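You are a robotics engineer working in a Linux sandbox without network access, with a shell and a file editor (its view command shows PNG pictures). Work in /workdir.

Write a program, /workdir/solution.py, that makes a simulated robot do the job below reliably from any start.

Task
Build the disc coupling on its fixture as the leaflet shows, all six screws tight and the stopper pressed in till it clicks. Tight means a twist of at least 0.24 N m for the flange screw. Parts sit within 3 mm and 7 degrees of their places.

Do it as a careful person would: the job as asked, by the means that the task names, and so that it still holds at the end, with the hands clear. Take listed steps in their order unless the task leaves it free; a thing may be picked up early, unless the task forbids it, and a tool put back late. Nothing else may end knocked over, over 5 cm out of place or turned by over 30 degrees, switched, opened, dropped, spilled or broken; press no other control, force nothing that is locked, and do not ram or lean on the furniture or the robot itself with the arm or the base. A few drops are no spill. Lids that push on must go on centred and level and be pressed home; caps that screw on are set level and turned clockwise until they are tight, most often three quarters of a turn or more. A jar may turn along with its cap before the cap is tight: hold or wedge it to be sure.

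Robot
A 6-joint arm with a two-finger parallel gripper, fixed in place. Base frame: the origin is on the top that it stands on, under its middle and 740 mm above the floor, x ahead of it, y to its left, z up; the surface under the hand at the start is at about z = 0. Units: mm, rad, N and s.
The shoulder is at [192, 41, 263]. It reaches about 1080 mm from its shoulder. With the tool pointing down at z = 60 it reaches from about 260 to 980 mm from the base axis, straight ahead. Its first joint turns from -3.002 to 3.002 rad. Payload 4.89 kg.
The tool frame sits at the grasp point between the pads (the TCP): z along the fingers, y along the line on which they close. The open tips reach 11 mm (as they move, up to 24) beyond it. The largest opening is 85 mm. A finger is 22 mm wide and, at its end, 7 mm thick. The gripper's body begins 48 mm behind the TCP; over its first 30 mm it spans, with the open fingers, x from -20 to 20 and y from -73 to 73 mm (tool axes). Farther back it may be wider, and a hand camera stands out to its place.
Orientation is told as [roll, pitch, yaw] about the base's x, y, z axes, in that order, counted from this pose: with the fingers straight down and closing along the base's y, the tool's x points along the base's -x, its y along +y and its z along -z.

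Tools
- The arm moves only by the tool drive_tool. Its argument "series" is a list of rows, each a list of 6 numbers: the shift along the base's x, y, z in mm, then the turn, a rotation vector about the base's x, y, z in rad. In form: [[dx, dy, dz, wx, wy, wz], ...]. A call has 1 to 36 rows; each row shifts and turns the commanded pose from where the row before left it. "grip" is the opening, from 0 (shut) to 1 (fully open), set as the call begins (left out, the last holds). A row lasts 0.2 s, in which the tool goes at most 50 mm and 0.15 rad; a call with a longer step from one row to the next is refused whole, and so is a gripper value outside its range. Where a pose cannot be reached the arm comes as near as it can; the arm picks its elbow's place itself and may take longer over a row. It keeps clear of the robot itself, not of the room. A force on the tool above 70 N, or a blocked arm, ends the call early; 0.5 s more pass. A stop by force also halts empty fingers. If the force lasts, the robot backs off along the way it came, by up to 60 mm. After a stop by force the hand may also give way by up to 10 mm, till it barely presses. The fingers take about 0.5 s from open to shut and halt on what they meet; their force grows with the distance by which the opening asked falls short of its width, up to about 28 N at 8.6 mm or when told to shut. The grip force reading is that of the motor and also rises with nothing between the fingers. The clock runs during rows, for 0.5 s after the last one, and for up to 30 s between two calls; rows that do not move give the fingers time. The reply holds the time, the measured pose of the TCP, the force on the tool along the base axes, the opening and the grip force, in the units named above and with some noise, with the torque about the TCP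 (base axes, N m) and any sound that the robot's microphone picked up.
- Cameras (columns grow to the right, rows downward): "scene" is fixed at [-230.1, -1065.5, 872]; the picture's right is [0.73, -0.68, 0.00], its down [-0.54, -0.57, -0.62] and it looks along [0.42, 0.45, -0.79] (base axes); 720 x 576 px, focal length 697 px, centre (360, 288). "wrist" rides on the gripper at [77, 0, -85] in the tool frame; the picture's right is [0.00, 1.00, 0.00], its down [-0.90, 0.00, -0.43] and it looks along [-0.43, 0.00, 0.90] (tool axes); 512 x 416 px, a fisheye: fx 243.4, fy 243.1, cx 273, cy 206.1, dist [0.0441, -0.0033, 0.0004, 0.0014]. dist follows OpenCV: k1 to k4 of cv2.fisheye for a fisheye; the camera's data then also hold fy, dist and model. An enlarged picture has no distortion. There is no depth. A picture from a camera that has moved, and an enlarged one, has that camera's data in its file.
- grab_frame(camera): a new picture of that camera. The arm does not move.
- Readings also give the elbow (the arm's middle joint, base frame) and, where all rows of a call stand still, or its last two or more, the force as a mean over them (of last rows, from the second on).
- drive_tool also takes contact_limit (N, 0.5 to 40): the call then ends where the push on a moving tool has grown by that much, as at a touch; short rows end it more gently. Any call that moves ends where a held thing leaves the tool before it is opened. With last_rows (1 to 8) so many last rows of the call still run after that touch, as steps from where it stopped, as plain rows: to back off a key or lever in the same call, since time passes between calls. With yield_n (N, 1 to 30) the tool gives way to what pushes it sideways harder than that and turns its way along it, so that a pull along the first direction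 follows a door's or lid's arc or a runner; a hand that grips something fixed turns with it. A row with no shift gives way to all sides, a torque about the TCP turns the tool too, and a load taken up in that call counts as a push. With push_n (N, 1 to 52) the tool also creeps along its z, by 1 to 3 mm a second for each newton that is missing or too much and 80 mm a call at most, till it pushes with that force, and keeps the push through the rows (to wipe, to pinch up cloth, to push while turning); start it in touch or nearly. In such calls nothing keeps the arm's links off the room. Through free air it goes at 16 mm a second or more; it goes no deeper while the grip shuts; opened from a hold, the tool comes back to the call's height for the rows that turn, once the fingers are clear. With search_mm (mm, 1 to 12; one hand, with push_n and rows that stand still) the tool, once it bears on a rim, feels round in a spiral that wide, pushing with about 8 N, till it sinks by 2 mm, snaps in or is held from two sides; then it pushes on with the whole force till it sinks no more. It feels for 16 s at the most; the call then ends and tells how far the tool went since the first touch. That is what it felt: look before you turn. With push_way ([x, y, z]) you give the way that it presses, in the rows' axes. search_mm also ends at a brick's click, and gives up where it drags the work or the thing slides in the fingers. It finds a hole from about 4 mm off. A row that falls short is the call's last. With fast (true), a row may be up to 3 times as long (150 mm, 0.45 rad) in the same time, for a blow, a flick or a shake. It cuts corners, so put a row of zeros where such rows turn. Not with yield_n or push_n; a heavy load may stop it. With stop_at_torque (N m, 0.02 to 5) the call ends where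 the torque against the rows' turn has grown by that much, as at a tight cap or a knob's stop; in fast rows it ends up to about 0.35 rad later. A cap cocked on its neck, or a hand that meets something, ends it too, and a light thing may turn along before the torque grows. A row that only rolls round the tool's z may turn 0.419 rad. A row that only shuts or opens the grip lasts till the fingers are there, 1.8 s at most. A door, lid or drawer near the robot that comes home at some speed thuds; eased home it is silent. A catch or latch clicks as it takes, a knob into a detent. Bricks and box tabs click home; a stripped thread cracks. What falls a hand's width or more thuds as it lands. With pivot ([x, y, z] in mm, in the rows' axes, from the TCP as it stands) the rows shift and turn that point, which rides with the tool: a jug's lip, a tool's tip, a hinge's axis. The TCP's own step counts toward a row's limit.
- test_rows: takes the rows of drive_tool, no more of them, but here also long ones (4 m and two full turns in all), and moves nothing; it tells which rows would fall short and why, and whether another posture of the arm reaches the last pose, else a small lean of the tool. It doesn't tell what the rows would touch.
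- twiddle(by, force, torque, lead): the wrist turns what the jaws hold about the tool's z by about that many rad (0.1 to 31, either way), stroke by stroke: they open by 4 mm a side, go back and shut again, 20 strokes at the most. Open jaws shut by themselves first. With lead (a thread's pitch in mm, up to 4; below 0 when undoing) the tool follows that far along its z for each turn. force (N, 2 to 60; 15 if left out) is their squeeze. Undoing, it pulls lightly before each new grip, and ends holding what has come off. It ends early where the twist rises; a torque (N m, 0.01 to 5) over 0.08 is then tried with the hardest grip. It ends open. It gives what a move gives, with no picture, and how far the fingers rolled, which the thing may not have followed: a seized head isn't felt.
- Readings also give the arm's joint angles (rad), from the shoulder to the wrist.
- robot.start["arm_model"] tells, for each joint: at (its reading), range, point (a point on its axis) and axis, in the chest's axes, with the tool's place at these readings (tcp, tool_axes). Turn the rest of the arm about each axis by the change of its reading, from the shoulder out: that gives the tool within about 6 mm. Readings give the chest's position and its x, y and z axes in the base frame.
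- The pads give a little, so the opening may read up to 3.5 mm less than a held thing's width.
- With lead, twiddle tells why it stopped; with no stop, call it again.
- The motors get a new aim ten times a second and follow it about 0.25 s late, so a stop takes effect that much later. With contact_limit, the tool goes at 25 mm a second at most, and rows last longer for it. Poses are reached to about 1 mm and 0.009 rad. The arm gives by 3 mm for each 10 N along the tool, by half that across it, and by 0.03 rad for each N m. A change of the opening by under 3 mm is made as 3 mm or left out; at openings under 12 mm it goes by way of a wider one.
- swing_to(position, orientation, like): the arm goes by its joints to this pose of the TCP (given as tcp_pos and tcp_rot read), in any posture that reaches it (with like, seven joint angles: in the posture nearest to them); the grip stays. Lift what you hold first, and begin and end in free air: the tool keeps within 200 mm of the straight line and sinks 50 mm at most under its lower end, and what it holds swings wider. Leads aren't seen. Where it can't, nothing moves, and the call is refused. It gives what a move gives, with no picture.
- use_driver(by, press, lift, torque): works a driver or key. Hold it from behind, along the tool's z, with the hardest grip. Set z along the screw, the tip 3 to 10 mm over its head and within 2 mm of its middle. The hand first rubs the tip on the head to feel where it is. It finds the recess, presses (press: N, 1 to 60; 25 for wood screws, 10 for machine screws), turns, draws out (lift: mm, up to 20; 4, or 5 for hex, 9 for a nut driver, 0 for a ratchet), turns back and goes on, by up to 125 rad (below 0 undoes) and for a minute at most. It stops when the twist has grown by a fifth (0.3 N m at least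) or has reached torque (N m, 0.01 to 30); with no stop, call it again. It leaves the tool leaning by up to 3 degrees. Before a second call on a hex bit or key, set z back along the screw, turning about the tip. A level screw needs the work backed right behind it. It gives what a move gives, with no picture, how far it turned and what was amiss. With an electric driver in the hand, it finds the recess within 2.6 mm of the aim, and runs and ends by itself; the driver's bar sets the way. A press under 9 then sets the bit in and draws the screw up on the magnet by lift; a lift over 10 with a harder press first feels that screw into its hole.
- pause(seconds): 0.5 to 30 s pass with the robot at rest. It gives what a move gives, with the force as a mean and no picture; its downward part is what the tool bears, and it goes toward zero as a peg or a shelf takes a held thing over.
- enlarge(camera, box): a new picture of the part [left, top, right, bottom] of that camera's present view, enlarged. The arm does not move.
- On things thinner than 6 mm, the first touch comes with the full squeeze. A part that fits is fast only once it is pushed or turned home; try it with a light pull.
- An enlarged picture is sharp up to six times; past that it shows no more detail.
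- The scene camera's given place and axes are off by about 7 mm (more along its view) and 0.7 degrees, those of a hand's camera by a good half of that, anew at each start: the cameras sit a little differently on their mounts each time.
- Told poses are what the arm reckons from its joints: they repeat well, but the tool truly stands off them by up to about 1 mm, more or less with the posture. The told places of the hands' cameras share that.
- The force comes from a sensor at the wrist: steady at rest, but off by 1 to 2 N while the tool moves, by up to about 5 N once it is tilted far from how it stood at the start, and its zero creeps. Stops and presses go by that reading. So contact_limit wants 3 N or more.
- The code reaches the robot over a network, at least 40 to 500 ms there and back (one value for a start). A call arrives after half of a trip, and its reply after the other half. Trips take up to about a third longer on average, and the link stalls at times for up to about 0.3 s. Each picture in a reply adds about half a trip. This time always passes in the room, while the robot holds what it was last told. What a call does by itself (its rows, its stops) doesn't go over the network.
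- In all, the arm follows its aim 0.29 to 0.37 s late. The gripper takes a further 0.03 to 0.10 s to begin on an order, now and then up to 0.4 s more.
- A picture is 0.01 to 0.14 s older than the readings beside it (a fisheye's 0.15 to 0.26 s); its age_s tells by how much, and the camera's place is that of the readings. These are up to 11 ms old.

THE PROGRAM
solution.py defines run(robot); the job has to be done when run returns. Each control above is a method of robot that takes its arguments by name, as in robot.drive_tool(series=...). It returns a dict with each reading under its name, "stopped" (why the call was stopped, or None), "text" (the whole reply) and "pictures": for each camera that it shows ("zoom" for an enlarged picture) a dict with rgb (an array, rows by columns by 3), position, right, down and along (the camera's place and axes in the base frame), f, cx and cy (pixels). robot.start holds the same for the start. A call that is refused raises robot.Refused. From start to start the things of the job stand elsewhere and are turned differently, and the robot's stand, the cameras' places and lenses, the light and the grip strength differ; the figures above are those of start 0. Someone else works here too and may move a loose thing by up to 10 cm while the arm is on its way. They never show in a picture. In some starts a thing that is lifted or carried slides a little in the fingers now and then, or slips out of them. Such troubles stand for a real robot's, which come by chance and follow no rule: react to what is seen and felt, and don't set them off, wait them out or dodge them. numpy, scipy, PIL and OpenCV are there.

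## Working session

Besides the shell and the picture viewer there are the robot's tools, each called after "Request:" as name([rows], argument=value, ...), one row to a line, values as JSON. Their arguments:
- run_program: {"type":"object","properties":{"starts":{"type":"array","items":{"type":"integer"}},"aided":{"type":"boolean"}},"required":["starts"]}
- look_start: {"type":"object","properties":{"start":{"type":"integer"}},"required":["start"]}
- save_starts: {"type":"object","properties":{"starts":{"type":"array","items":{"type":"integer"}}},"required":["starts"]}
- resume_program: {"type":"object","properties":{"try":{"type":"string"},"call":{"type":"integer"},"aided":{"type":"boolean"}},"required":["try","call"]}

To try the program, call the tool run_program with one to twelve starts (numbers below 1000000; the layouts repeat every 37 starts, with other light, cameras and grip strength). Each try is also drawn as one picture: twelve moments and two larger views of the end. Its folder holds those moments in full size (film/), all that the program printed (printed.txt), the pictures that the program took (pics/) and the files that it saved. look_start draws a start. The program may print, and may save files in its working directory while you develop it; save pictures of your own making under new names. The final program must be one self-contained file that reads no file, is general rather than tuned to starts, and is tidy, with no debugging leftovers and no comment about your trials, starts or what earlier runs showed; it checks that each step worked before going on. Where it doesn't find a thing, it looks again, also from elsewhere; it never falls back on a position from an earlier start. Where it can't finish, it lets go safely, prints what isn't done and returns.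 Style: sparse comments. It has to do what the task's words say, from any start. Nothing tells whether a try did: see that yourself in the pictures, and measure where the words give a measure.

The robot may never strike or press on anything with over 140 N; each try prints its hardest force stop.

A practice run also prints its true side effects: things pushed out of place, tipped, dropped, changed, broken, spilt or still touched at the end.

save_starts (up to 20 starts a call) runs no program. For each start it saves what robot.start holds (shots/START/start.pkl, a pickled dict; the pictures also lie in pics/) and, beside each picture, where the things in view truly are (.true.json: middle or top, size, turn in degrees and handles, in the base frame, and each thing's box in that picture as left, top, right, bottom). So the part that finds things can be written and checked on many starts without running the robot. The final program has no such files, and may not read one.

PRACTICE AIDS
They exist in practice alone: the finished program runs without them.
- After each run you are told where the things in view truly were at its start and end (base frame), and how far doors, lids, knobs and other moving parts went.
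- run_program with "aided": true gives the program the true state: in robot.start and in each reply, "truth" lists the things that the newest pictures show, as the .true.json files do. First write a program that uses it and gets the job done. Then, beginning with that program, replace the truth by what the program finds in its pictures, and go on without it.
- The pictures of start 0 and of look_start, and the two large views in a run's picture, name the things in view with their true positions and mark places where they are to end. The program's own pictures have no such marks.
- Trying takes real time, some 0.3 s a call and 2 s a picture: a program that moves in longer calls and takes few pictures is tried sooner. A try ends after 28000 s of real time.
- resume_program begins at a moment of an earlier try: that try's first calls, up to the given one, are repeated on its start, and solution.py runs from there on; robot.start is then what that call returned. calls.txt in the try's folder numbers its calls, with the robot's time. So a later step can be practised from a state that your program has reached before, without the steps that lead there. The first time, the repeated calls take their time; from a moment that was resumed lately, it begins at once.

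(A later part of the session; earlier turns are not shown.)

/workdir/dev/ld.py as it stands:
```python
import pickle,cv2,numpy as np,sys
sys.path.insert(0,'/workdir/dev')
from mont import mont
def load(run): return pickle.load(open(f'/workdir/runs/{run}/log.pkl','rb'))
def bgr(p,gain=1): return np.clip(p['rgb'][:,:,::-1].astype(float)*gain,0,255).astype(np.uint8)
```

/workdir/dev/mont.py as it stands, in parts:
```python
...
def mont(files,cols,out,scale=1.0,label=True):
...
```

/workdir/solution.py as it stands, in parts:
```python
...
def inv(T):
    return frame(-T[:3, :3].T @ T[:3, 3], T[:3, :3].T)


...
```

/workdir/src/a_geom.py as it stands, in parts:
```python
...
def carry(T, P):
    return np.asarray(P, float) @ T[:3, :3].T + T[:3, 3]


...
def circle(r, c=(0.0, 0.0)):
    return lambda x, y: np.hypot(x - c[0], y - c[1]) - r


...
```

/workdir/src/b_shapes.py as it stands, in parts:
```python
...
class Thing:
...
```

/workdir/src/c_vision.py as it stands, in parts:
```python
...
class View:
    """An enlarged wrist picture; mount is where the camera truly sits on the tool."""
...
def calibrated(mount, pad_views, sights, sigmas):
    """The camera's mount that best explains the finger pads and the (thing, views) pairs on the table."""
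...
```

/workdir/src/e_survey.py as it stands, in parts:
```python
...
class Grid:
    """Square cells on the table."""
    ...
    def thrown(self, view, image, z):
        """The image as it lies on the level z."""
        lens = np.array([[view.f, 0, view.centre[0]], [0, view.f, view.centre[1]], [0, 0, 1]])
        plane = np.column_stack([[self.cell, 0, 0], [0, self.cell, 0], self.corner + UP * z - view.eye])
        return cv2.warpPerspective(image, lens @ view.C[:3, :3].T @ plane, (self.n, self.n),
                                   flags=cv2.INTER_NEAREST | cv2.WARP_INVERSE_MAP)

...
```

```bash
cd /workdir/dev; export OMP_NUM_THREADS=1; (python3 t14.py 7 12 15 23 > /tmp/o1 2>&1 &  python3 t14.py 27 28 29 30 > /tmp/o2 2>&1; wait); cat /tmp/o1 /tmp/o2 | grep -v "holder\|rack\|hub" | cut -c1-140
```

```text
START 7 [ 6.967  0.93  -5.72   6.355 -0.279 -2.269]
  fixture    3.8s  0.91(677,-381,-134.9) | 0.33(869,-421,-137.7) 0.06(398,-279,33.9)
  cal [ 7.271  1.35  -5.95   8.494 -3.662  0.429] 0.94
  key        6.4s  0.72(910,-576,155.8) | 0.54(920,-581,155.9) 0.49(901,-572,156.0)
  disc      12.5s  0.90(1.2) | 0.07(152.8) 0.04(596.9)
  stopper   13.4s  0.98(1.4) | 0.68(533.4) 0.63(679.3)
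  screw     17.5s  0.95(1.6) 0.95(1.0) 0.94(1.2) 0.91(0.9) 0.87(1.4) 0.85(1.6) | 0.70(860.6) 0.59(475.8)
  bush      19.2s  0.83(0.6) 0.81(1.3) 0.79(1.5) 0.78(2.3) 0.78(1.3) 0.73(1.5) | 0.72(426.2) 0.66(513.7)
START 12 [-1.49   0.391  5.121  2.268 -0.96   0.236]
  fixture    2.8s  0.74(213,-649,-179.7) | 0.36(319,-809,-179.7) 0.07(161,-437,14.5)
  cal [-1.453  1.216  5.277  6.749 -0.852  5.525] 0.94
  key        5.3s  0.67(319,-943,59.7) | 0.49(323,-937,59.7) 0.42(312,-955,60.2)
  disc      10.7s  0.87(1.2) | 0.07(150.2) 0.04(601.4)
  stopper   11.5s  0.93(0.7) | 0.64(646.0) 0.53(493.9)
  screw     15.2s  0.94(1.2) 0.93(1.2) 0.91(1.0) 0.90(1.0) 0.88(0.8) 0.77(0.7) | 0.67(589.9) 0.65(587.8)
  bush      16.8s  0.83(0.8) 0.82(1.4) 0.80(1.3) 0.80(1.6) 0.80(0.7) 0.74(0.8) | 0.65(376.2) 0.59(390.7)
START 15 [ 4.75  -0.698 -4.954  0.265  4.295 -2.983]
  fixture    3.2s  0.85(261,-653,-179.9) | 0.33(371,-816,-179.7) 0.08(218,-517,28.6)
  cal [ 4.08  -0.49  -4.436 -0.455 10.884  0.363] 0.94
  key        5.6s  0.69(357,-957,93.0) | 0.51(357,-940,93.0) 0.50(358,-965,92.2)
  disc      11.1s  0.88(0.6) | 0.16(597.5) 0.07(166.0)
  stopper   11.9s  0.97(0.5) | 0.66(586.4) 0.66(476.0)
  screw     15.3s  0.95(1.0) 0.94(0.8) 0.94(0.3) 0.94(0.9) 0.91(0.7) 0.91(1.1) | 0.59(627.4) 0.58(606.2)
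  bush      16.8s  0.86(0.3) 0.83(0.4) 0.82(0.8) 0.82(0.8) 0.79(0.8) 0.78(354.5) | 0.71(0.7) 0.65(499.0)
START 23 [ 0.555 -3.555  0.088  2.897 -1.441  1.014]
  fixture    3.4s  0.91(261,-552,-179.8) | 0.25(366,-711,172.8) 0.06(-36,-122,90.1)
  cal [-0.09  -3.13  -0.249  5.759  4.777  3.267] 0.92
  key        5.8s  0.72(320,-854,67.7) | 0.51(323,-846,67.6) 0.49(315,-864,67.9)
  disc      11.0s  0.83(1.1) | 0.06(106.8) 0.04(578.4)
  stopper   11.6s  0.93(0.6) | 0.83(492.4) 0.62(648.4)
  screw     15.4s  0.91(0.6) 0.89(0.6) 0.89(0.1) 0.86(1.2) 0.86(0.8) 0.86(0.4) | 0.59(679.4) 0.55(549.2)
  bush      17.0s  0.86(0.8) 0.86(1.0) 0.84(0.1) 0.83(0.3) 0.82(0.7) 0.76(0.4) | 0.66(470.0) 0.52(271.6)
START 27 [-3.355 -0.655  0.154  1.565 -1.388 -4.078]
  fixture    3.8s  0.88(262,-652,-179.8) | 0.28(369,-812,-179.8) 0.09(467,-979,-109.7)
  cal [-3.928 -0.22  -0.076  3.331  4.92  -0.21 ] 0.93
  key        6.4s  0.69(444,-947,71.6) | 0.46(442,-954,72.0) 0.39(448,-934,72.3)
  disc      12.5s  0.89(0.3) | 0.07(248.0) 0.02(1143.1)
  stopper   13.3s  0.97(0.7) | 0.76(1025.4) 0.71(1082.3)
  screw     17.2s  0.95(0.8) 0.93(0.6) 0.93(0.3) 0.93(0.6) 0.91(0.4) 0.91(0.3) | 0.56(413.8) 0.54(525.1)
  bush      18.8s  0.82(0.6) 0.82(0.4) 0.80(0.3) 0.80(0.9) 0.77(0.8) 0.75(0.9) | 0.69(482.8) 0.49(396.7)
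START 28 [ 2.575 -1.637 -1.966  3.552 -2.117 -0.987]
  fixture    3.2s  0.94(606,-310,-135.1) | 0.36(790,-353,44.9) 0.08(-131,-902,-144.0)
  cal [ 2.874 -1.753 -1.788  3.246 -5.636 -2.309] 0.93
  key        5.6s  0.70(931,-427,105.6) | 0.49(929,-420,105.6) 0.41(934,-438,105.8)
  disc      11.1s  0.92(0.4) | 0.07(174.5) 0.04(577.4)
  stopper   11.9s  0.93(0.5) | 0.78(863.7) 0.65(1226.8)
  screw     15.1s  0.97(0.4) 0.97(0.9) 0.95(0.8) 0.92(0.4) 0.82(0.7) 0.65(693.4) | 0.61(678.9) 0.57(344.0)
  bush      16.6s  0.88(0.6) 0.88(0.4) 0.81(0.6) 0.80(0.2) 0.79(0.8) 0.78(0.6) | 0.70(487.3) 0.63(571.2)
START 29 [ 0.9    0.961 -0.318 -0.46   6.083 -3.272]
  fixture    3.2s  0.92(241,606,-45.0) | 0.33(279,801,-45.0) 0.05(373,466,-93.0)
  cal [ 1.103  0.934 -0.421 -1.496  2.702 -2.812] 0.95
  key        5.5s  0.71(393,886,26.3) | 0.54(404,891,26.3) 0.53(387,883,25.9)
  disc      11.8s  0.89(0.4) | 0.08(131.5) 0.03(828.8)
  stopper   12.5s  0.98(1.2) | 0.72(732.7) 0.70(726.2)
  screw     16.1s  0.96(1.3) 0.95(0.2) 0.92(0.3) 0.89(0.6) 0.88(1.0) 0.86(0.6) | 0.73(681.7) 0.50(347.6)
  bush      17.6s  0.87(1.0) 0.86(0.6) 0.81(0.6) 0.77(1.3) 0.77(1.1) 0.72(0.4) | 0.44(524.0) 0.42(773.1)
START 30 [-3.331  1.167  9.189  1.681 -0.377 -7.869]
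  fixture    3.4s  0.91(609,-311,-134.9) | 0.29(798,-352,-134.9) 0.05(370,-186,-16.8)
  cal [-3.425  1.269  9.544  1.365  0.681 -5.944] 0.94
  key        5.9s  0.65(882,-459,145.1) | 0.47(888,-463,144.4) 0.43(870,-451,144.4)
  disc      12.0s  0.84(0.3) | 0.08(142.2) 0.04(651.1)
  stopper   12.7s  0.94(0.5) | 0.73(541.3) 0.56(679.2)
  screw     16.7s  0.93(0.4) 0.93(0.7) 0.91(1.1) 0.89(1.7) 0.86(0.3) 0.79(0.3) | 0.65(762.8) 0.57(1.0)
  bush      18.2s  0.84(0.2) 0.82(0.6) 0.80(0.6) 0.79(0.2) 0.76(0.6) 0.69(0.8) | 0.57(368.7) 0.52(407.9)
```

```bash
cd /workdir/dev; cat > t15.py <<'E'
from lib import *
ims=[]
for s in map(int,sys.argv[1:]):
    L=load('018_start%d'%s);m,kn=pickle.load(open('/workdir/runs/018_start%d/found.pkl'%s,'rb'));t0=time.time()
    known=[Thing(*k) for k in kn];F=known[0].T
    W=[View(p,m,85) for t,r,p in L if t.startswith('tile')]
    g=Grid(F[:3,3],5.0)
    mats=[cv2.erode((v.labels==MAT).astype(np.uint8),np.ones((7,7),np.uint8)) for v in W]
    H=np.full((g.n,g.n),310.)
    for z in np.arange(300,-1,-10):
        free=sum(g.thrown(v,k,z) for v,k in zip(W,mats))>0
        H[free]=z
    im=cv2.applyColorMap((H*0.8).astype(np.uint8),cv2.COLORMAP_JET)
    for t in known: cv2.circle(im,tuple(int(x) for x in (t.middle-g.corner)[:2]/5),1,(255,255,255),-1)
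    for v in W: cv2.drawMarker(im,tuple(int(x) for x in (v.eye-g.corner)[:2]/5),(255,0,255),0,5)
    ims.append(cv2.resize(im[::-1],None,fx=1.8,fy=1.8,interpolation=0))
    loc=[carry(inv(F),t.middle)[:2] for t in known[4:]]
    d=np.arange(100,600,5.);prof=lambda y: H[tuple(np.round((carry(F,np.c_[-d,0*d+y,0*d])-g.corner)[:,1::-1]/5).astype(int).T)]
    print(s,'%.1fs'%(time.time()-t0),np.min(loc,0).round(),np.max(loc,0).round(),'leaflet',[d[np.argmax(prof(y)>60)] for y in (0,100)],'wall',[d[np.argmax(prof(y)>250)] for y in (-240,-270,350,400)])
mont(ims,3,'/workdir/v/a.png')
E
python3 t15.py 7 12 13 15 16 29
```

```text
7 1.0s [-188. -250.] [219. 326.] leaflet [np.float64(220.0), np.float64(100.0)] wall [np.float64(460.0), np.float64(495.0), np.float64(465.0), np.float64(435.0)]
12 0.9s [-188. -232.] [183. 321.] leaflet [np.float64(225.0), np.float64(100.0)] wall [np.float64(435.0), np.float64(485.0), np.float64(430.0), np.float64(435.0)]
13 0.9s [-181. -164.] [160. 290.] leaflet [np.float64(225.0), np.float64(100.0)] wall [np.float64(435.0), np.float64(435.0), np.float64(430.0), np.float64(440.0)]
15 0.8s [-181. -456.] [178. 275.] leaflet [np.float64(225.0), np.float64(100.0)] wall [np.float64(435.0), np.float64(435.0), np.float64(435.0), np.float64(435.0)]
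16 0.9s [-201. -146.] [193. 246.] leaflet [np.float64(225.0), np.float64(100.0)] wall [np.float64(430.0), np.float64(550.0), np.float64(435.0), np.float64(440.0)]
29 0.9s [-188. -264.] [194. 359.] leaflet [np.float64(220.0), np.float64(100.0)] wall [np.float64(455.0), np.float64(485.0), np.float64(425.0), np.float64(435.0)]
```

View /workdir/v/a.png

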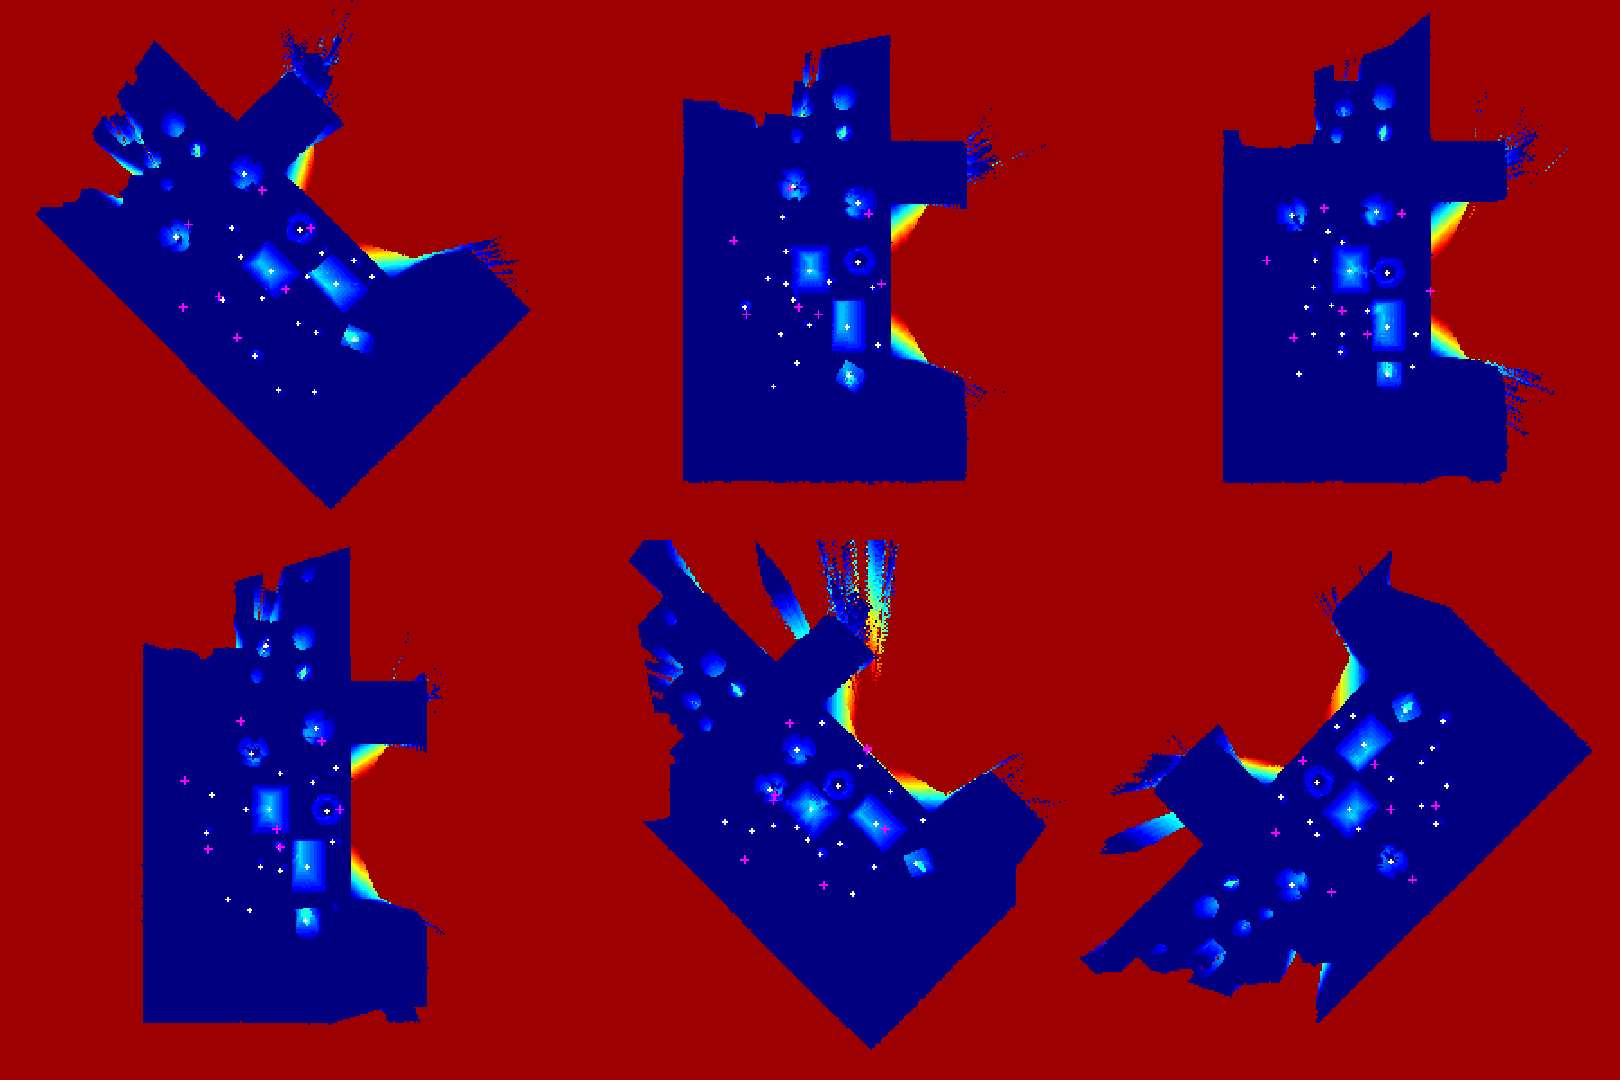

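```bash
cd /workdir
cat dev/e5.py dev/e7.py dev/e8.py dev/e9.py; grep -v "^$" runs/016_start0/printed.txt | cut -c1-210 | head -60
```

```text
def run(robot):
    arm=start(robot)
    try:
        p=carry(FIX,bolt(5)+UP*47.5);az=azimuth(p-FIX[:3,3])
        insert(arm,lying(146.9,-689.4,8.65,4.02),p,az)
        K=flat(339.6,-940.05,7,1.57)
        lam=-0.45
        G=key_grasp(K,lam,0,3);print(pp(G),solve_arm(G)[0],solve_arm(shifted(G,UP*60))[0])
        go(arm,G@frame([0,0,-60]),230,grip=40/85.1)
        K=look(arm,'key',K,3,loose=(2,2,2,.03,.03,.1),blockers=[Thing('holder',HOLD)])
        look(arm,'holder',HOLD,3,loose=(2,2,.3,1e-4,1e-4,.1),blockers=[Thing('key',K)])
        G=key_grasp(K,lam,0,3)
        arm.follow([G@frame([0,0,-25]),G],step=10,rest=1,contact_limit=6);show(arm,'at')
        arm.grip(0);show(arm,'shut');H=inv(arm.T)@K
        arm.follow([shifted(G,UP*55)],step=5,rest=2,contact_limit=10);show(arm,'lifted')
        H=inhand(arm,'key',H,loose=(1,1,3,.02,.02,.02))
        snap(arm,'tip',carry(arm.T@H,[[0,0,0],[0,0,20]]),10)
        # touch the rack's top
        Q=carry(RACK,[-24,24,23.3]);T=flat(*Q,1.57)@inv(H)
        go(arm,shifted(T,UP*15),190)
        arm.follow([shifted(T,-UP*10)],step=1,contact_limit=4);show(arm,'touch');print('tip',pp(arm.T@H))
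        dz=(arm.T@H)[2,3]-23.3
        snap(arm,'tip',carry(arm.T@H,[[0,0,0],[0,0,20]]),10)
        Q=carry(RACK,RACK_HOLES[2]);T=flat(*(Q+UP*dz),1.57)@inv(H)
        arm.follow([shifted(arm.aim,UP*8),shifted(T,UP*4)],rest=1,free=True)
        snap(arm,'tip',carry(arm.T@H,[[0,0,0],[0,0,20]]),10)
        arm.follow([shifted(T,-UP*26)],step=2,contact_limit=6);show(arm,'in');print('tip',pp(arm.T@H))
        K=arm.T@H
        arm.grip(40);show(arm,'open')
        arm.follow([arm.aim@frame([0,0,-50])],rest=1,free=True)
        K=look(arm,'key',K,3,loose=(3,3,2,.05,.05,.1),blockers=[Thing('rack',RACK)])
        G=key_grasp(K,0,0,-3)
        arm.follow([G@frame([0,0,-50])],rest=1,free=True)
        K=look(arm,'key',K,3,loose=(3,3,2,.05,.05,.1),blockers=[Thing('rack',RACK)])
        G=key_grasp(K,0,0,-3)
        arm.follow([G@frame([0,0,-25]),G],step=10,rest=1,contact_limit=6);show(arm,'at')
        arm.grip(0);show(arm,'shut');H=inv(arm.T)@K
        arm.follow([G@frame([0,0,-70])],step=5,rest=2,contact_limit=10);show(arm,'lifted')
        H=inhand(arm,'key',H,loose=(1,1,1,.02,.02,.02));print(pp(H))
        snap(arm,'tip',carry(arm.T@H,[[0,0,0],[0,0,20]]),10)
        T=flat(*(p+UP*(12+6+dz)),1.57)@inv(H)
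        go(arm,T,200);show(arm,'over')
        snap(arm,'tip',carry(arm.T@H,[[0,0,0],[0,0,-10]]),10)
        for k in range(2):
            arm.call('use_driver',by=40,press=10,lift=5,torque=0.45);show(arm,'driver');print('tip',pp(arm.T@H))
            snap(arm,'tip',carry(arm.T@H,[[0,0,0],[0,0,-10]]),10)
            break
    finally: dump()

def run(robot):
    arm=start(robot);print(robot.start['text'].split('\n')[9])
    try:
        p=carry(FIX,bolt(5)+UP*47.5)
        H=frame([0.7,-0.6,94.7],np.diag([1.,-1,-1]));S=frame(p+UP*4.3)
        yaw=1.57+(solve_arm(arm.T)[0][5]+2.75)
        T=flat(*(p+UP*24),yaw)@inv(H)
        arm.follow([shifted(arm.aim,UP*8),shifted(T,-T[:3,0]*8)],rest=1,free=True)
        H=inhand(arm,'key',H,loose=(1,1,.3,.02,.02,.02));print(pp(H))
        arm.robot.tag='screw';v=arm.zoom(corners(SHAPES['screw'],S)[1::2],3)
        bl=[Thing('key',arm.T@H),Thing('disc',FIX@flat(0,0,35.5))]
        S,sc=refine([v],model('screw'),S,np.array([1,1,.1,1e-4,1e-4,1e-4]),bl);print('screw',pp(S),sc)
        top=S[:3,3]+UP*8
        for k in range(7):
            T=down(top,yaw+np.pi);T=shifted(T,-T[:3,:3]@H[:3,3])
            arm.follow([shifted(T,UP*3)],rest=1,free=True,twist=0.14);print('tip',pp(arm.T@H),arm.reply['joint angles'][-1])
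            arm.follow([shifted(T,-UP*9)],step=1.5,contact_limit=4);print('touch',pp(arm.T@H),arm.force)
            for part in (3,10):
                arm.run([rolled(arm.aim,0.41*(i+1)) for i in range(part)],push_n=8,stop_at_torque=0.3);show(arm,'turn');print('   tip',pp(arm.T@H),arm.reply['joint angles'][-1])
                if arm.reply['stopped']: break
            if arm.reply['stopped']:
                for i in range(6):
                    arm.follow([rolled(arm.aim,0.02)],rest=2);show(arm,'more')
                    if abs(arm.torque[2])>0.4: break
                break
            arm.follow([shifted(arm.aim,UP*12)],step=6)
            back=arm.reply['joint angles'][-1]+2.75
            arm.run([rolled(arm.aim,-back*(i+1)/14) for i in range(14)],free=True)
        snap(arm,'tip',carry(arm.T@H,[[0,0,0],[0,0,-10]]),10)
    finally: dump()

def run(robot):
    arm=start(robot)
    try:
        p=np.array([242.6,-619.6,47.5]);top=p+UP*8
        H=frame([0.5,-0.65,94.8],np.diag([1.,-1,-1]))
        rng=np.random.default_rng(1)
        show(arm,'start');print('   tip',pp(arm.T@H));arm.follow([rolled(arm.aim,-0.07)],rest=2);show(arm,'back')
        arm.follow([shifted(arm.aim,UP*14)],step=3,rest=2);show(arm,'up')
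        back=arm.reply['joint angles'][-1]+1.5
        arm.run([rolled(arm.aim,-back*(i+1)/12) for i in range(12)],free=True);R0=arm.aim[:3,:3]
        for k,off in enumerate(([0,0],[0.8,0],[0,-0.8],[-0.8,0.3],[0,1.3])):
            R=down(top,yaw_of(frame(top,R0))+np.pi+rng.uniform(-.5,.5))[:3,:3];T=frame(top+[*off,0]-R@H[:3,3],R)
            arm.follow([shifted(T,UP*4)],rest=1,free=True)
            arm.follow([shifted(T,-UP*9)],step=1.5,contact_limit=4);print('touch',off,pp(arm.T@H),arm.force)
            A=arm.aim
            for part in range(3):
                n=24;r=[1.0,1.5,2.0][part]*(part>0)
                A=arm.aim
                arm.run([shifted(rolled(A,0.05*(i+1)),r*np.sin(np.pi*(i+1)/n)*heading(i*TAU/6)) for i in range(n)],push_n=8,stop_at_torque=0.15);show(arm,'turn');print('   tip',pp(arm.T@H))
                if arm.reply['stopped']: break
            arm.run([arm.aim]*8,push_n=10);show(arm,'push');print('   tip',pp(arm.T@H))
            if (arm.T@H)[2,3]<53.5 and k==0:
                for i in range(12):
                    arm.follow([rolled(arm.aim,0.02)],rest=2);show(arm,'more')
                    if abs(arm.torque[2])>0.38: break
                arm.follow([rolled(arm.aim,-0.07)],rest=2);show(arm,'back')
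            arm.follow([shifted(arm.aim,UP*14)],step=4,contact_limit=15);show(arm,'out')
    finally: dump()

def run(robot):
    arm=start(robot)
    try:
        p=np.array([243,-620.3,47.5]);top=p+UP*6
        H=frame([0.5,-0.65,94.8],np.diag([1.,-1,-1]))
        arm.run([arm.aim]*4,push_n=6);show(arm,'push')
        for i in range(16):
            arm.follow([rolled(arm.aim,-0.025)],rest=1);show(arm,'backlash')
            if arm.torque[2]<-0.06: break
        arm.follow([rolled(arm.aim,0.0125*i)],rest=1)
        R=arm.aim[:3,:3]
        for k,mode in enumerate(('plain','yield','wiggle','yield','wiggle')):
            A=arm.aim
            if mode=='plain': arm.follow([shifted(A,UP*14)],step=2,rest=2)
            if mode=='yield': arm.follow([shifted(A,UP*14)],step=2,rest=2,yield_n=1)
            if mode=='wiggle': arm.run([shifted(rolled(A,0.02*(-1)**i),UP*1.4*(i+1)+0.8*heading(i*2)) for i in range(10)]+[shifted(A,UP*14)]*2)
            show(arm,mode);print('   tip',pp(arm.T@H))
            snap(arm,'tip',carry(arm.T@H,[[0,0,0],[0,0,-10]]),10)
            T=frame(top-R@H[:3,3],R)
            arm.follow([shifted(T,UP*3),shifted(T,-UP*7)],step=1.5,contact_limit=5);print('touch',pp(arm.T@H),arm.force)
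            for part in range(4):
                n=24;r=[1.0,1.5,2.0,2][part];A=arm.aim
                arm.run([shifted(rolled(A,0.05*(i+1)),r*np.sin(np.pi*(i+1)/n)*heading(i*TAU/6)) for i in range(n)],push_n=6,stop_at_torque=0.12);print('   tip',pp(arm.T@H))
                if arm.reply['stopped']: break
            arm.run([arm.aim]*4,push_n=6);show(arm,'push')
            if k==4: break
            arm.follow([rolled(arm.aim,-0.06)],rest=1);show(arm,'back');R=arm.aim[:3,:3]
        for i in range(14):
            arm.follow([rolled(arm.aim,0.06)],twist=0.03,rest=1);show(arm,'more')
    finally: dump()
#1 start t 398.8 [242.1, -618.7, 143.6] [-0.009, -0.004, 2.21] F [-2.4, 2.4, 0.3] T [0.08, -0.03, 0.09] w 15.5 28.1  dt3.1 
   tip [ 243.38 -617.9    48.81] yaw-53.4 z[-0.005 -0.009  1.   ]
#2 back t 401.2 [241.9, -618.5, 143.6] [-0.009, 0.002, 2.274] F [-1.7, 0.9, -0.2] T [0.02, 0.07, 0.0] w 15.5 27.5  dt6.0 mean force: [-1.7, 0.68, -0.1]
#3 up t 403.8 [242.6, -619.3, 157.9] [-0.01, 0.005, 2.274] F [-0.2, 0.0, -1.4] T [0.0, -0.03, 0.01] w 15.5 27.8  dt5.0 mean force: [-0.29, 0.06, -0.99]
touch [0, 0] [ 242.32 -619.46   53.7 ] yaw-178.7 z[0. 0. 1.] [-0.5  0.1  0.3]
#7 turn t 417.1 [243.3, -619.6, 144.1] [-0.002, -0.013, -1.051] F [0.0, -0.7, 0.1] T [-0.07, -0.07, 0.02] w 15.5 28.0 stopped in row 23: the torque grew by the amount asked; the commanded pose is now the measur
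   tip [ 242.94 -620.65   49.3 ] yaw119.8 z[-0.005  0.012  1.   ]
#8 push t 419.9 [243.2, -620.0, 143.6] [0.0, -0.007, -1.047] F [-0.1, 1.6, 8.8] T [0.16, 0.01, 0.02] w 15.5 27.4  dt7.7 mean force: [-0.56, 1.56, 8.39]
   tip [ 242.72 -620.47   48.8 ] yaw120.0 z[-0.004  0.006  1.   ]
#9 more t 421.6 [243.2, -620.3, 143.6] [0.0, -0.005, -1.063] F [-0.3, 1.4, 8.6] T [0.05, -0.04, 0.11] w 15.5 27.7  dt4.2 mean force: [-0.51, 1.17, 8.54]
#10 more t 423.4 [243.3, -620.8, 143.6] [0.0, -0.004, -1.086] F [-0.3, 1.2, 9.0] T [0.05, -0.07, 0.16] w 15.5 28.1  dt4.3 mean force: [-0.24, 0.87, 8.7]
#11 more t 425.2 [243.3, -620.9, 143.6] [0.0, -0.004, -1.105] F [-0.2, 1.0, 8.7] T [-0.05, -0.06, 0.2] w 15.5 27.7  dt5.5 mean force: [-0.07, 0.9, 8.73]
#12 more t 426.9 [243.3, -620.9, 143.6] [0.0, -0.005, -1.126] F [-0.4, -0.4, 7.6] T [-0.03, -0.08, 0.2] w 15.5 27.7  dt6.6 mean force: [-0.61, 0.39, 8.74]
#13 more t 428.7 [243.2, -620.4, 143.5] [-0.002, -0.009, -1.145] F [-0.8, -0.3, 9.2] T [0.15, -0.09, 0.23] w 15.5 27.8  dt7.7 mean force: [-0.86, -1.04, 8.32]
#14 more t 430.4 [243.2, -620.8, 143.5] [-0.002, -0.007, -1.162] F [-0.3, -0.4, 7.0] T [-0.17, -0.13, 0.24] w 15.5 28.1  dt9.1 mean force: [-0.62, 0.68, 8.94]
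#15 more t 432.2 [243.1, -620.3, 143.5] [-0.002, -0.012, -1.182] F [-0.6, -0.5, 9.2] T [0.09, -0.12, 0.26] w 15.5 27.5  dt9.7 mean force: [-0.7, -0.96, 8.28]
#16 more t 434.0 [243.4, -620.6, 143.5] [-0.003, -0.009, -1.201] F [-1.7, 0.3, 9.5] T [0.24, 0.03, 0.29] w 15.5 27.9  dt8.1 mean force: [-1.7, -0.08, 8.57]
#17 more t 435.7 [243.0, -620.5, 143.5] [-0.002, -0.012, -1.218] F [0.2, -1.0, 7.8] T [0.0, -0.16, 0.31] w 15.5 27.8  dt7.6 mean force: [-0.1, -0.17, 8.23]
#18 more t 437.5 [243.1, -620.8, 143.5] [-0.002, -0.012, -1.243] F [-0.8, 1.3, 8.7] T [0.11, -0.11, 0.32] w 15.5 28.3  dt7.9 mean force: [-1.19, 0.59, 8.57]
#19 more t 439.2 [243.1, -620.3, 143.4] [-0.002, -0.016, -1.259] F [-0.7, -0.7, 8.2] T [0.04, -0.14, 0.34] w 15.5 28.4  dt7.9 mean force: [-0.79, -0.95, 8.1]
#20 more t 441.0 [242.9, -620.7, 143.4] [0.0, -0.014, -1.279] F [-0.2, 0.2, 8.5] T [0.14, -0.11, 0.37] w 15.5 27.7  dt8.5 mean force: [-0.07, -0.23, 8.19]
#21 back t 442.9 [242.9, -621.1, 143.4] [0.002, -0.011, -1.222] F [-0.6, 0.1, 8.4] T [-0.07, -0.13, 0.0] w 15.5 28.0  dt8.3 mean force: [-0.4, -0.17, 8.29]
#22 out t 444.9 [243.0, -620.1, 150.5] [0.002, -0.012, -1.22] F [-0.5, -3.8, -5.6] T [-0.23, -0.14, 0.05] w 15.5 27.6  dt6.4 
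touch [0.8, 0] [ 243.55 -619.11   52.5 ] yaw-154.3 z[-0.004  0.     1.   ] [-1.1  1.  -0.5]
#25 turn t 454.5 [244.5, -619.2, 143.5] [-0.004, 0.0, -0.218] F [-0.8, -0.7, 0.3] T [-0.02, -0.18, 0.02] w 15.5 27.9 stopped in row 16: the torque grew by the amount asked; the commanded pose is now the measure
   tip [ 243.79 -620.1    48.7 ] yaw167.5 z[0.001 0.004 1.   ]
#26 push t 457.2 [244.5, -620.0, 143.4] [0.0, 0.0, -0.211] F [-0.5, 1.5, 9.2] T [0.16, -0.12, 0.04] w 15.5 28.1  dt9.0 mean force: [-0.42, 1.58, 8.71]
   tip [ 243.87 -620.53   48.6 ] yaw167.9 z[0. 0. 1.]
#27 out t 459.2 [244.8, -619.5, 151.4] [-0.003, -0.005, -0.208] F [0.3, -0.7, -5.2] T [-0.1, -0.2, 0.05] w 15.5 27.4  dt6.5 
touch [0, -0.8] [ 243.68 -620.15   56.6 ] yaw160.9 z[-0.006  0.004  1.   ] [0.4 0.4 0. ]
#30 turn t 463.8 [243.0, -619.1, 149.3] [-0.004, -0.01, -0.351] F [0.1, -1.6, -4.2] T [-0.12, -0.08, 0.08] w 15.5 27.6 stopped in row 3: the torque grew by the amount asked; the commanded pose is now the measur
   tip [ 243.07 -620.22   54.5 ] yaw159.9 z[-0.008  0.007  1.   ]
#31 push t 466.5 [243.5, -619.9, 143.6] [-0.005, -0.009, -0.349] F [-1.1, 0.8, 9.1] T [0.09, -0.03, 0.11] w 15.5 28.2  dt8.9 mean force: [-1.07, 0.89, 7.82]
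   tip [ 243.45 -621.08   48.8 ] yaw160.0 z[-0.007  0.008  1.   ]
#32 out t 468.5 [243.9, -619.5, 150.3] [-0.005, -0.009, -0.344] F [-0.2, -1.2, -7.0] T [-0.07, -0.11, 0.15] w 15.5 28.0  dt6.7 
touch [-0.8, 0.3] [ 241.38 -618.56   53.4 ] yaw-154.1 z[-0.    -0.004  1.   ] [-0.5  0.5  0. ]
#35 turn t 478.8 [241.8, -618.2, 147.9] [-0.005, 0.002, -0.743] F [-0.3, -0.6, 8.3] T [-0.09, -0.07, 0.02] w 15.5 27.8  dt18.0 
   tip [ 240.53 -618.56   53.11] yaw137.4 z[0.005 0.002 1.   ]
#36 turn t 484.7 [241.7, -618.2, 147.9] [0.0, -0.003, -1.939] F [-1.9, 0.1, 8.5] T [0.04, -0.05, 0.01] w 15.5 27.9  dt16.5 
   tip [ 241.17 -617.76   53.1 ] yaw68.9 z[0.001 0.003 1.   ]
#37 turn t 488.1 [241.3, -619.3, 144.3] [0.011, -0.003, -2.437] F [-0.9, -1.3, 0.2] T [-0.05, -0.14, 0.02] w 15.5 27.4 stopped in row 12: the torque grew by the amount asked; the commanded pose is now the measu
   tip [ 241.72 -619.46   49.5 ] yaw40.4 z[-0.005  0.01   1.   ]
#38 push t 490.9 [241.4, -619.5, 143.4] [0.009, -0.002, -2.437] F [-0.8, 1.1, 8.6] T [0.17, -0.11, 0.05] w 15.5 27.7  dt7.8 mean force: [-0.98, 1.08, 8.3]
   tip [ 241.77 -619.45   48.6 ] yaw40.4 z[-0.004  0.008  1.   ]
#39 out t 492.8 [241.6, -619.3, 151.2] [0.012, -0.002, -2.437] F [0.5, -1.4, -5.0] T [0.05, -0.24, 0.04] w 15.5 27.4  dt5.3 
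touch [0, 1.3] [ 242.69 -617.95   53.4 ] yaw169.4 z[-0.005 -0.001  1.   ] [-0.9 -0.1  0.2]
#42 turn t 505.4 [243.5, -619.5, 143.4] [-0.003, -0.005, -1.381] F [-2.0, -3.7, 6.3] T [-0.25, -0.13, 0.1] w 15.5 27.9  dt16.1 
   tip [ 242.58 -619.65   48.6 ] yaw100.9 z[0.002 0.005 1.   ]
#43 turn t 506.9 [243.5, -619.4, 143.4] [-0.003, -0.005, -1.412] F [-0.8, -0.8, 0.2] T [-0.01, -0.1, 0.01] w 15.5 28.1 stopped in row 3: the torque grew by the amount asked; the commanded pose is now the measur
   tip [ 242.57 -619.52   48.6 ] yaw99.1 z[0.002 0.005 1.   ]
#44 push t 509.6 [243.6, -620.0, 143.4] [-0.003, -0.002, -1.407] F [-0.9, 2.2, 11.5] T [0.21, -0.02, 0.06] w 15.5 27.8  dt7.9 mean force: [-0.9, 1.37, 9.03]
   tip [ 242.63 -619.85   48.6 ] yaw99.4 z[0.003 0.002 1.   ]
#45 out t 511.5 [244.3, -619.6, 149.9] [-0.003, -0.006, -1.408] F [0.0, -1.5, -6.8] T [-0.05, -0.13, 0.14] w 15.5 27.9  dt4.7 
```

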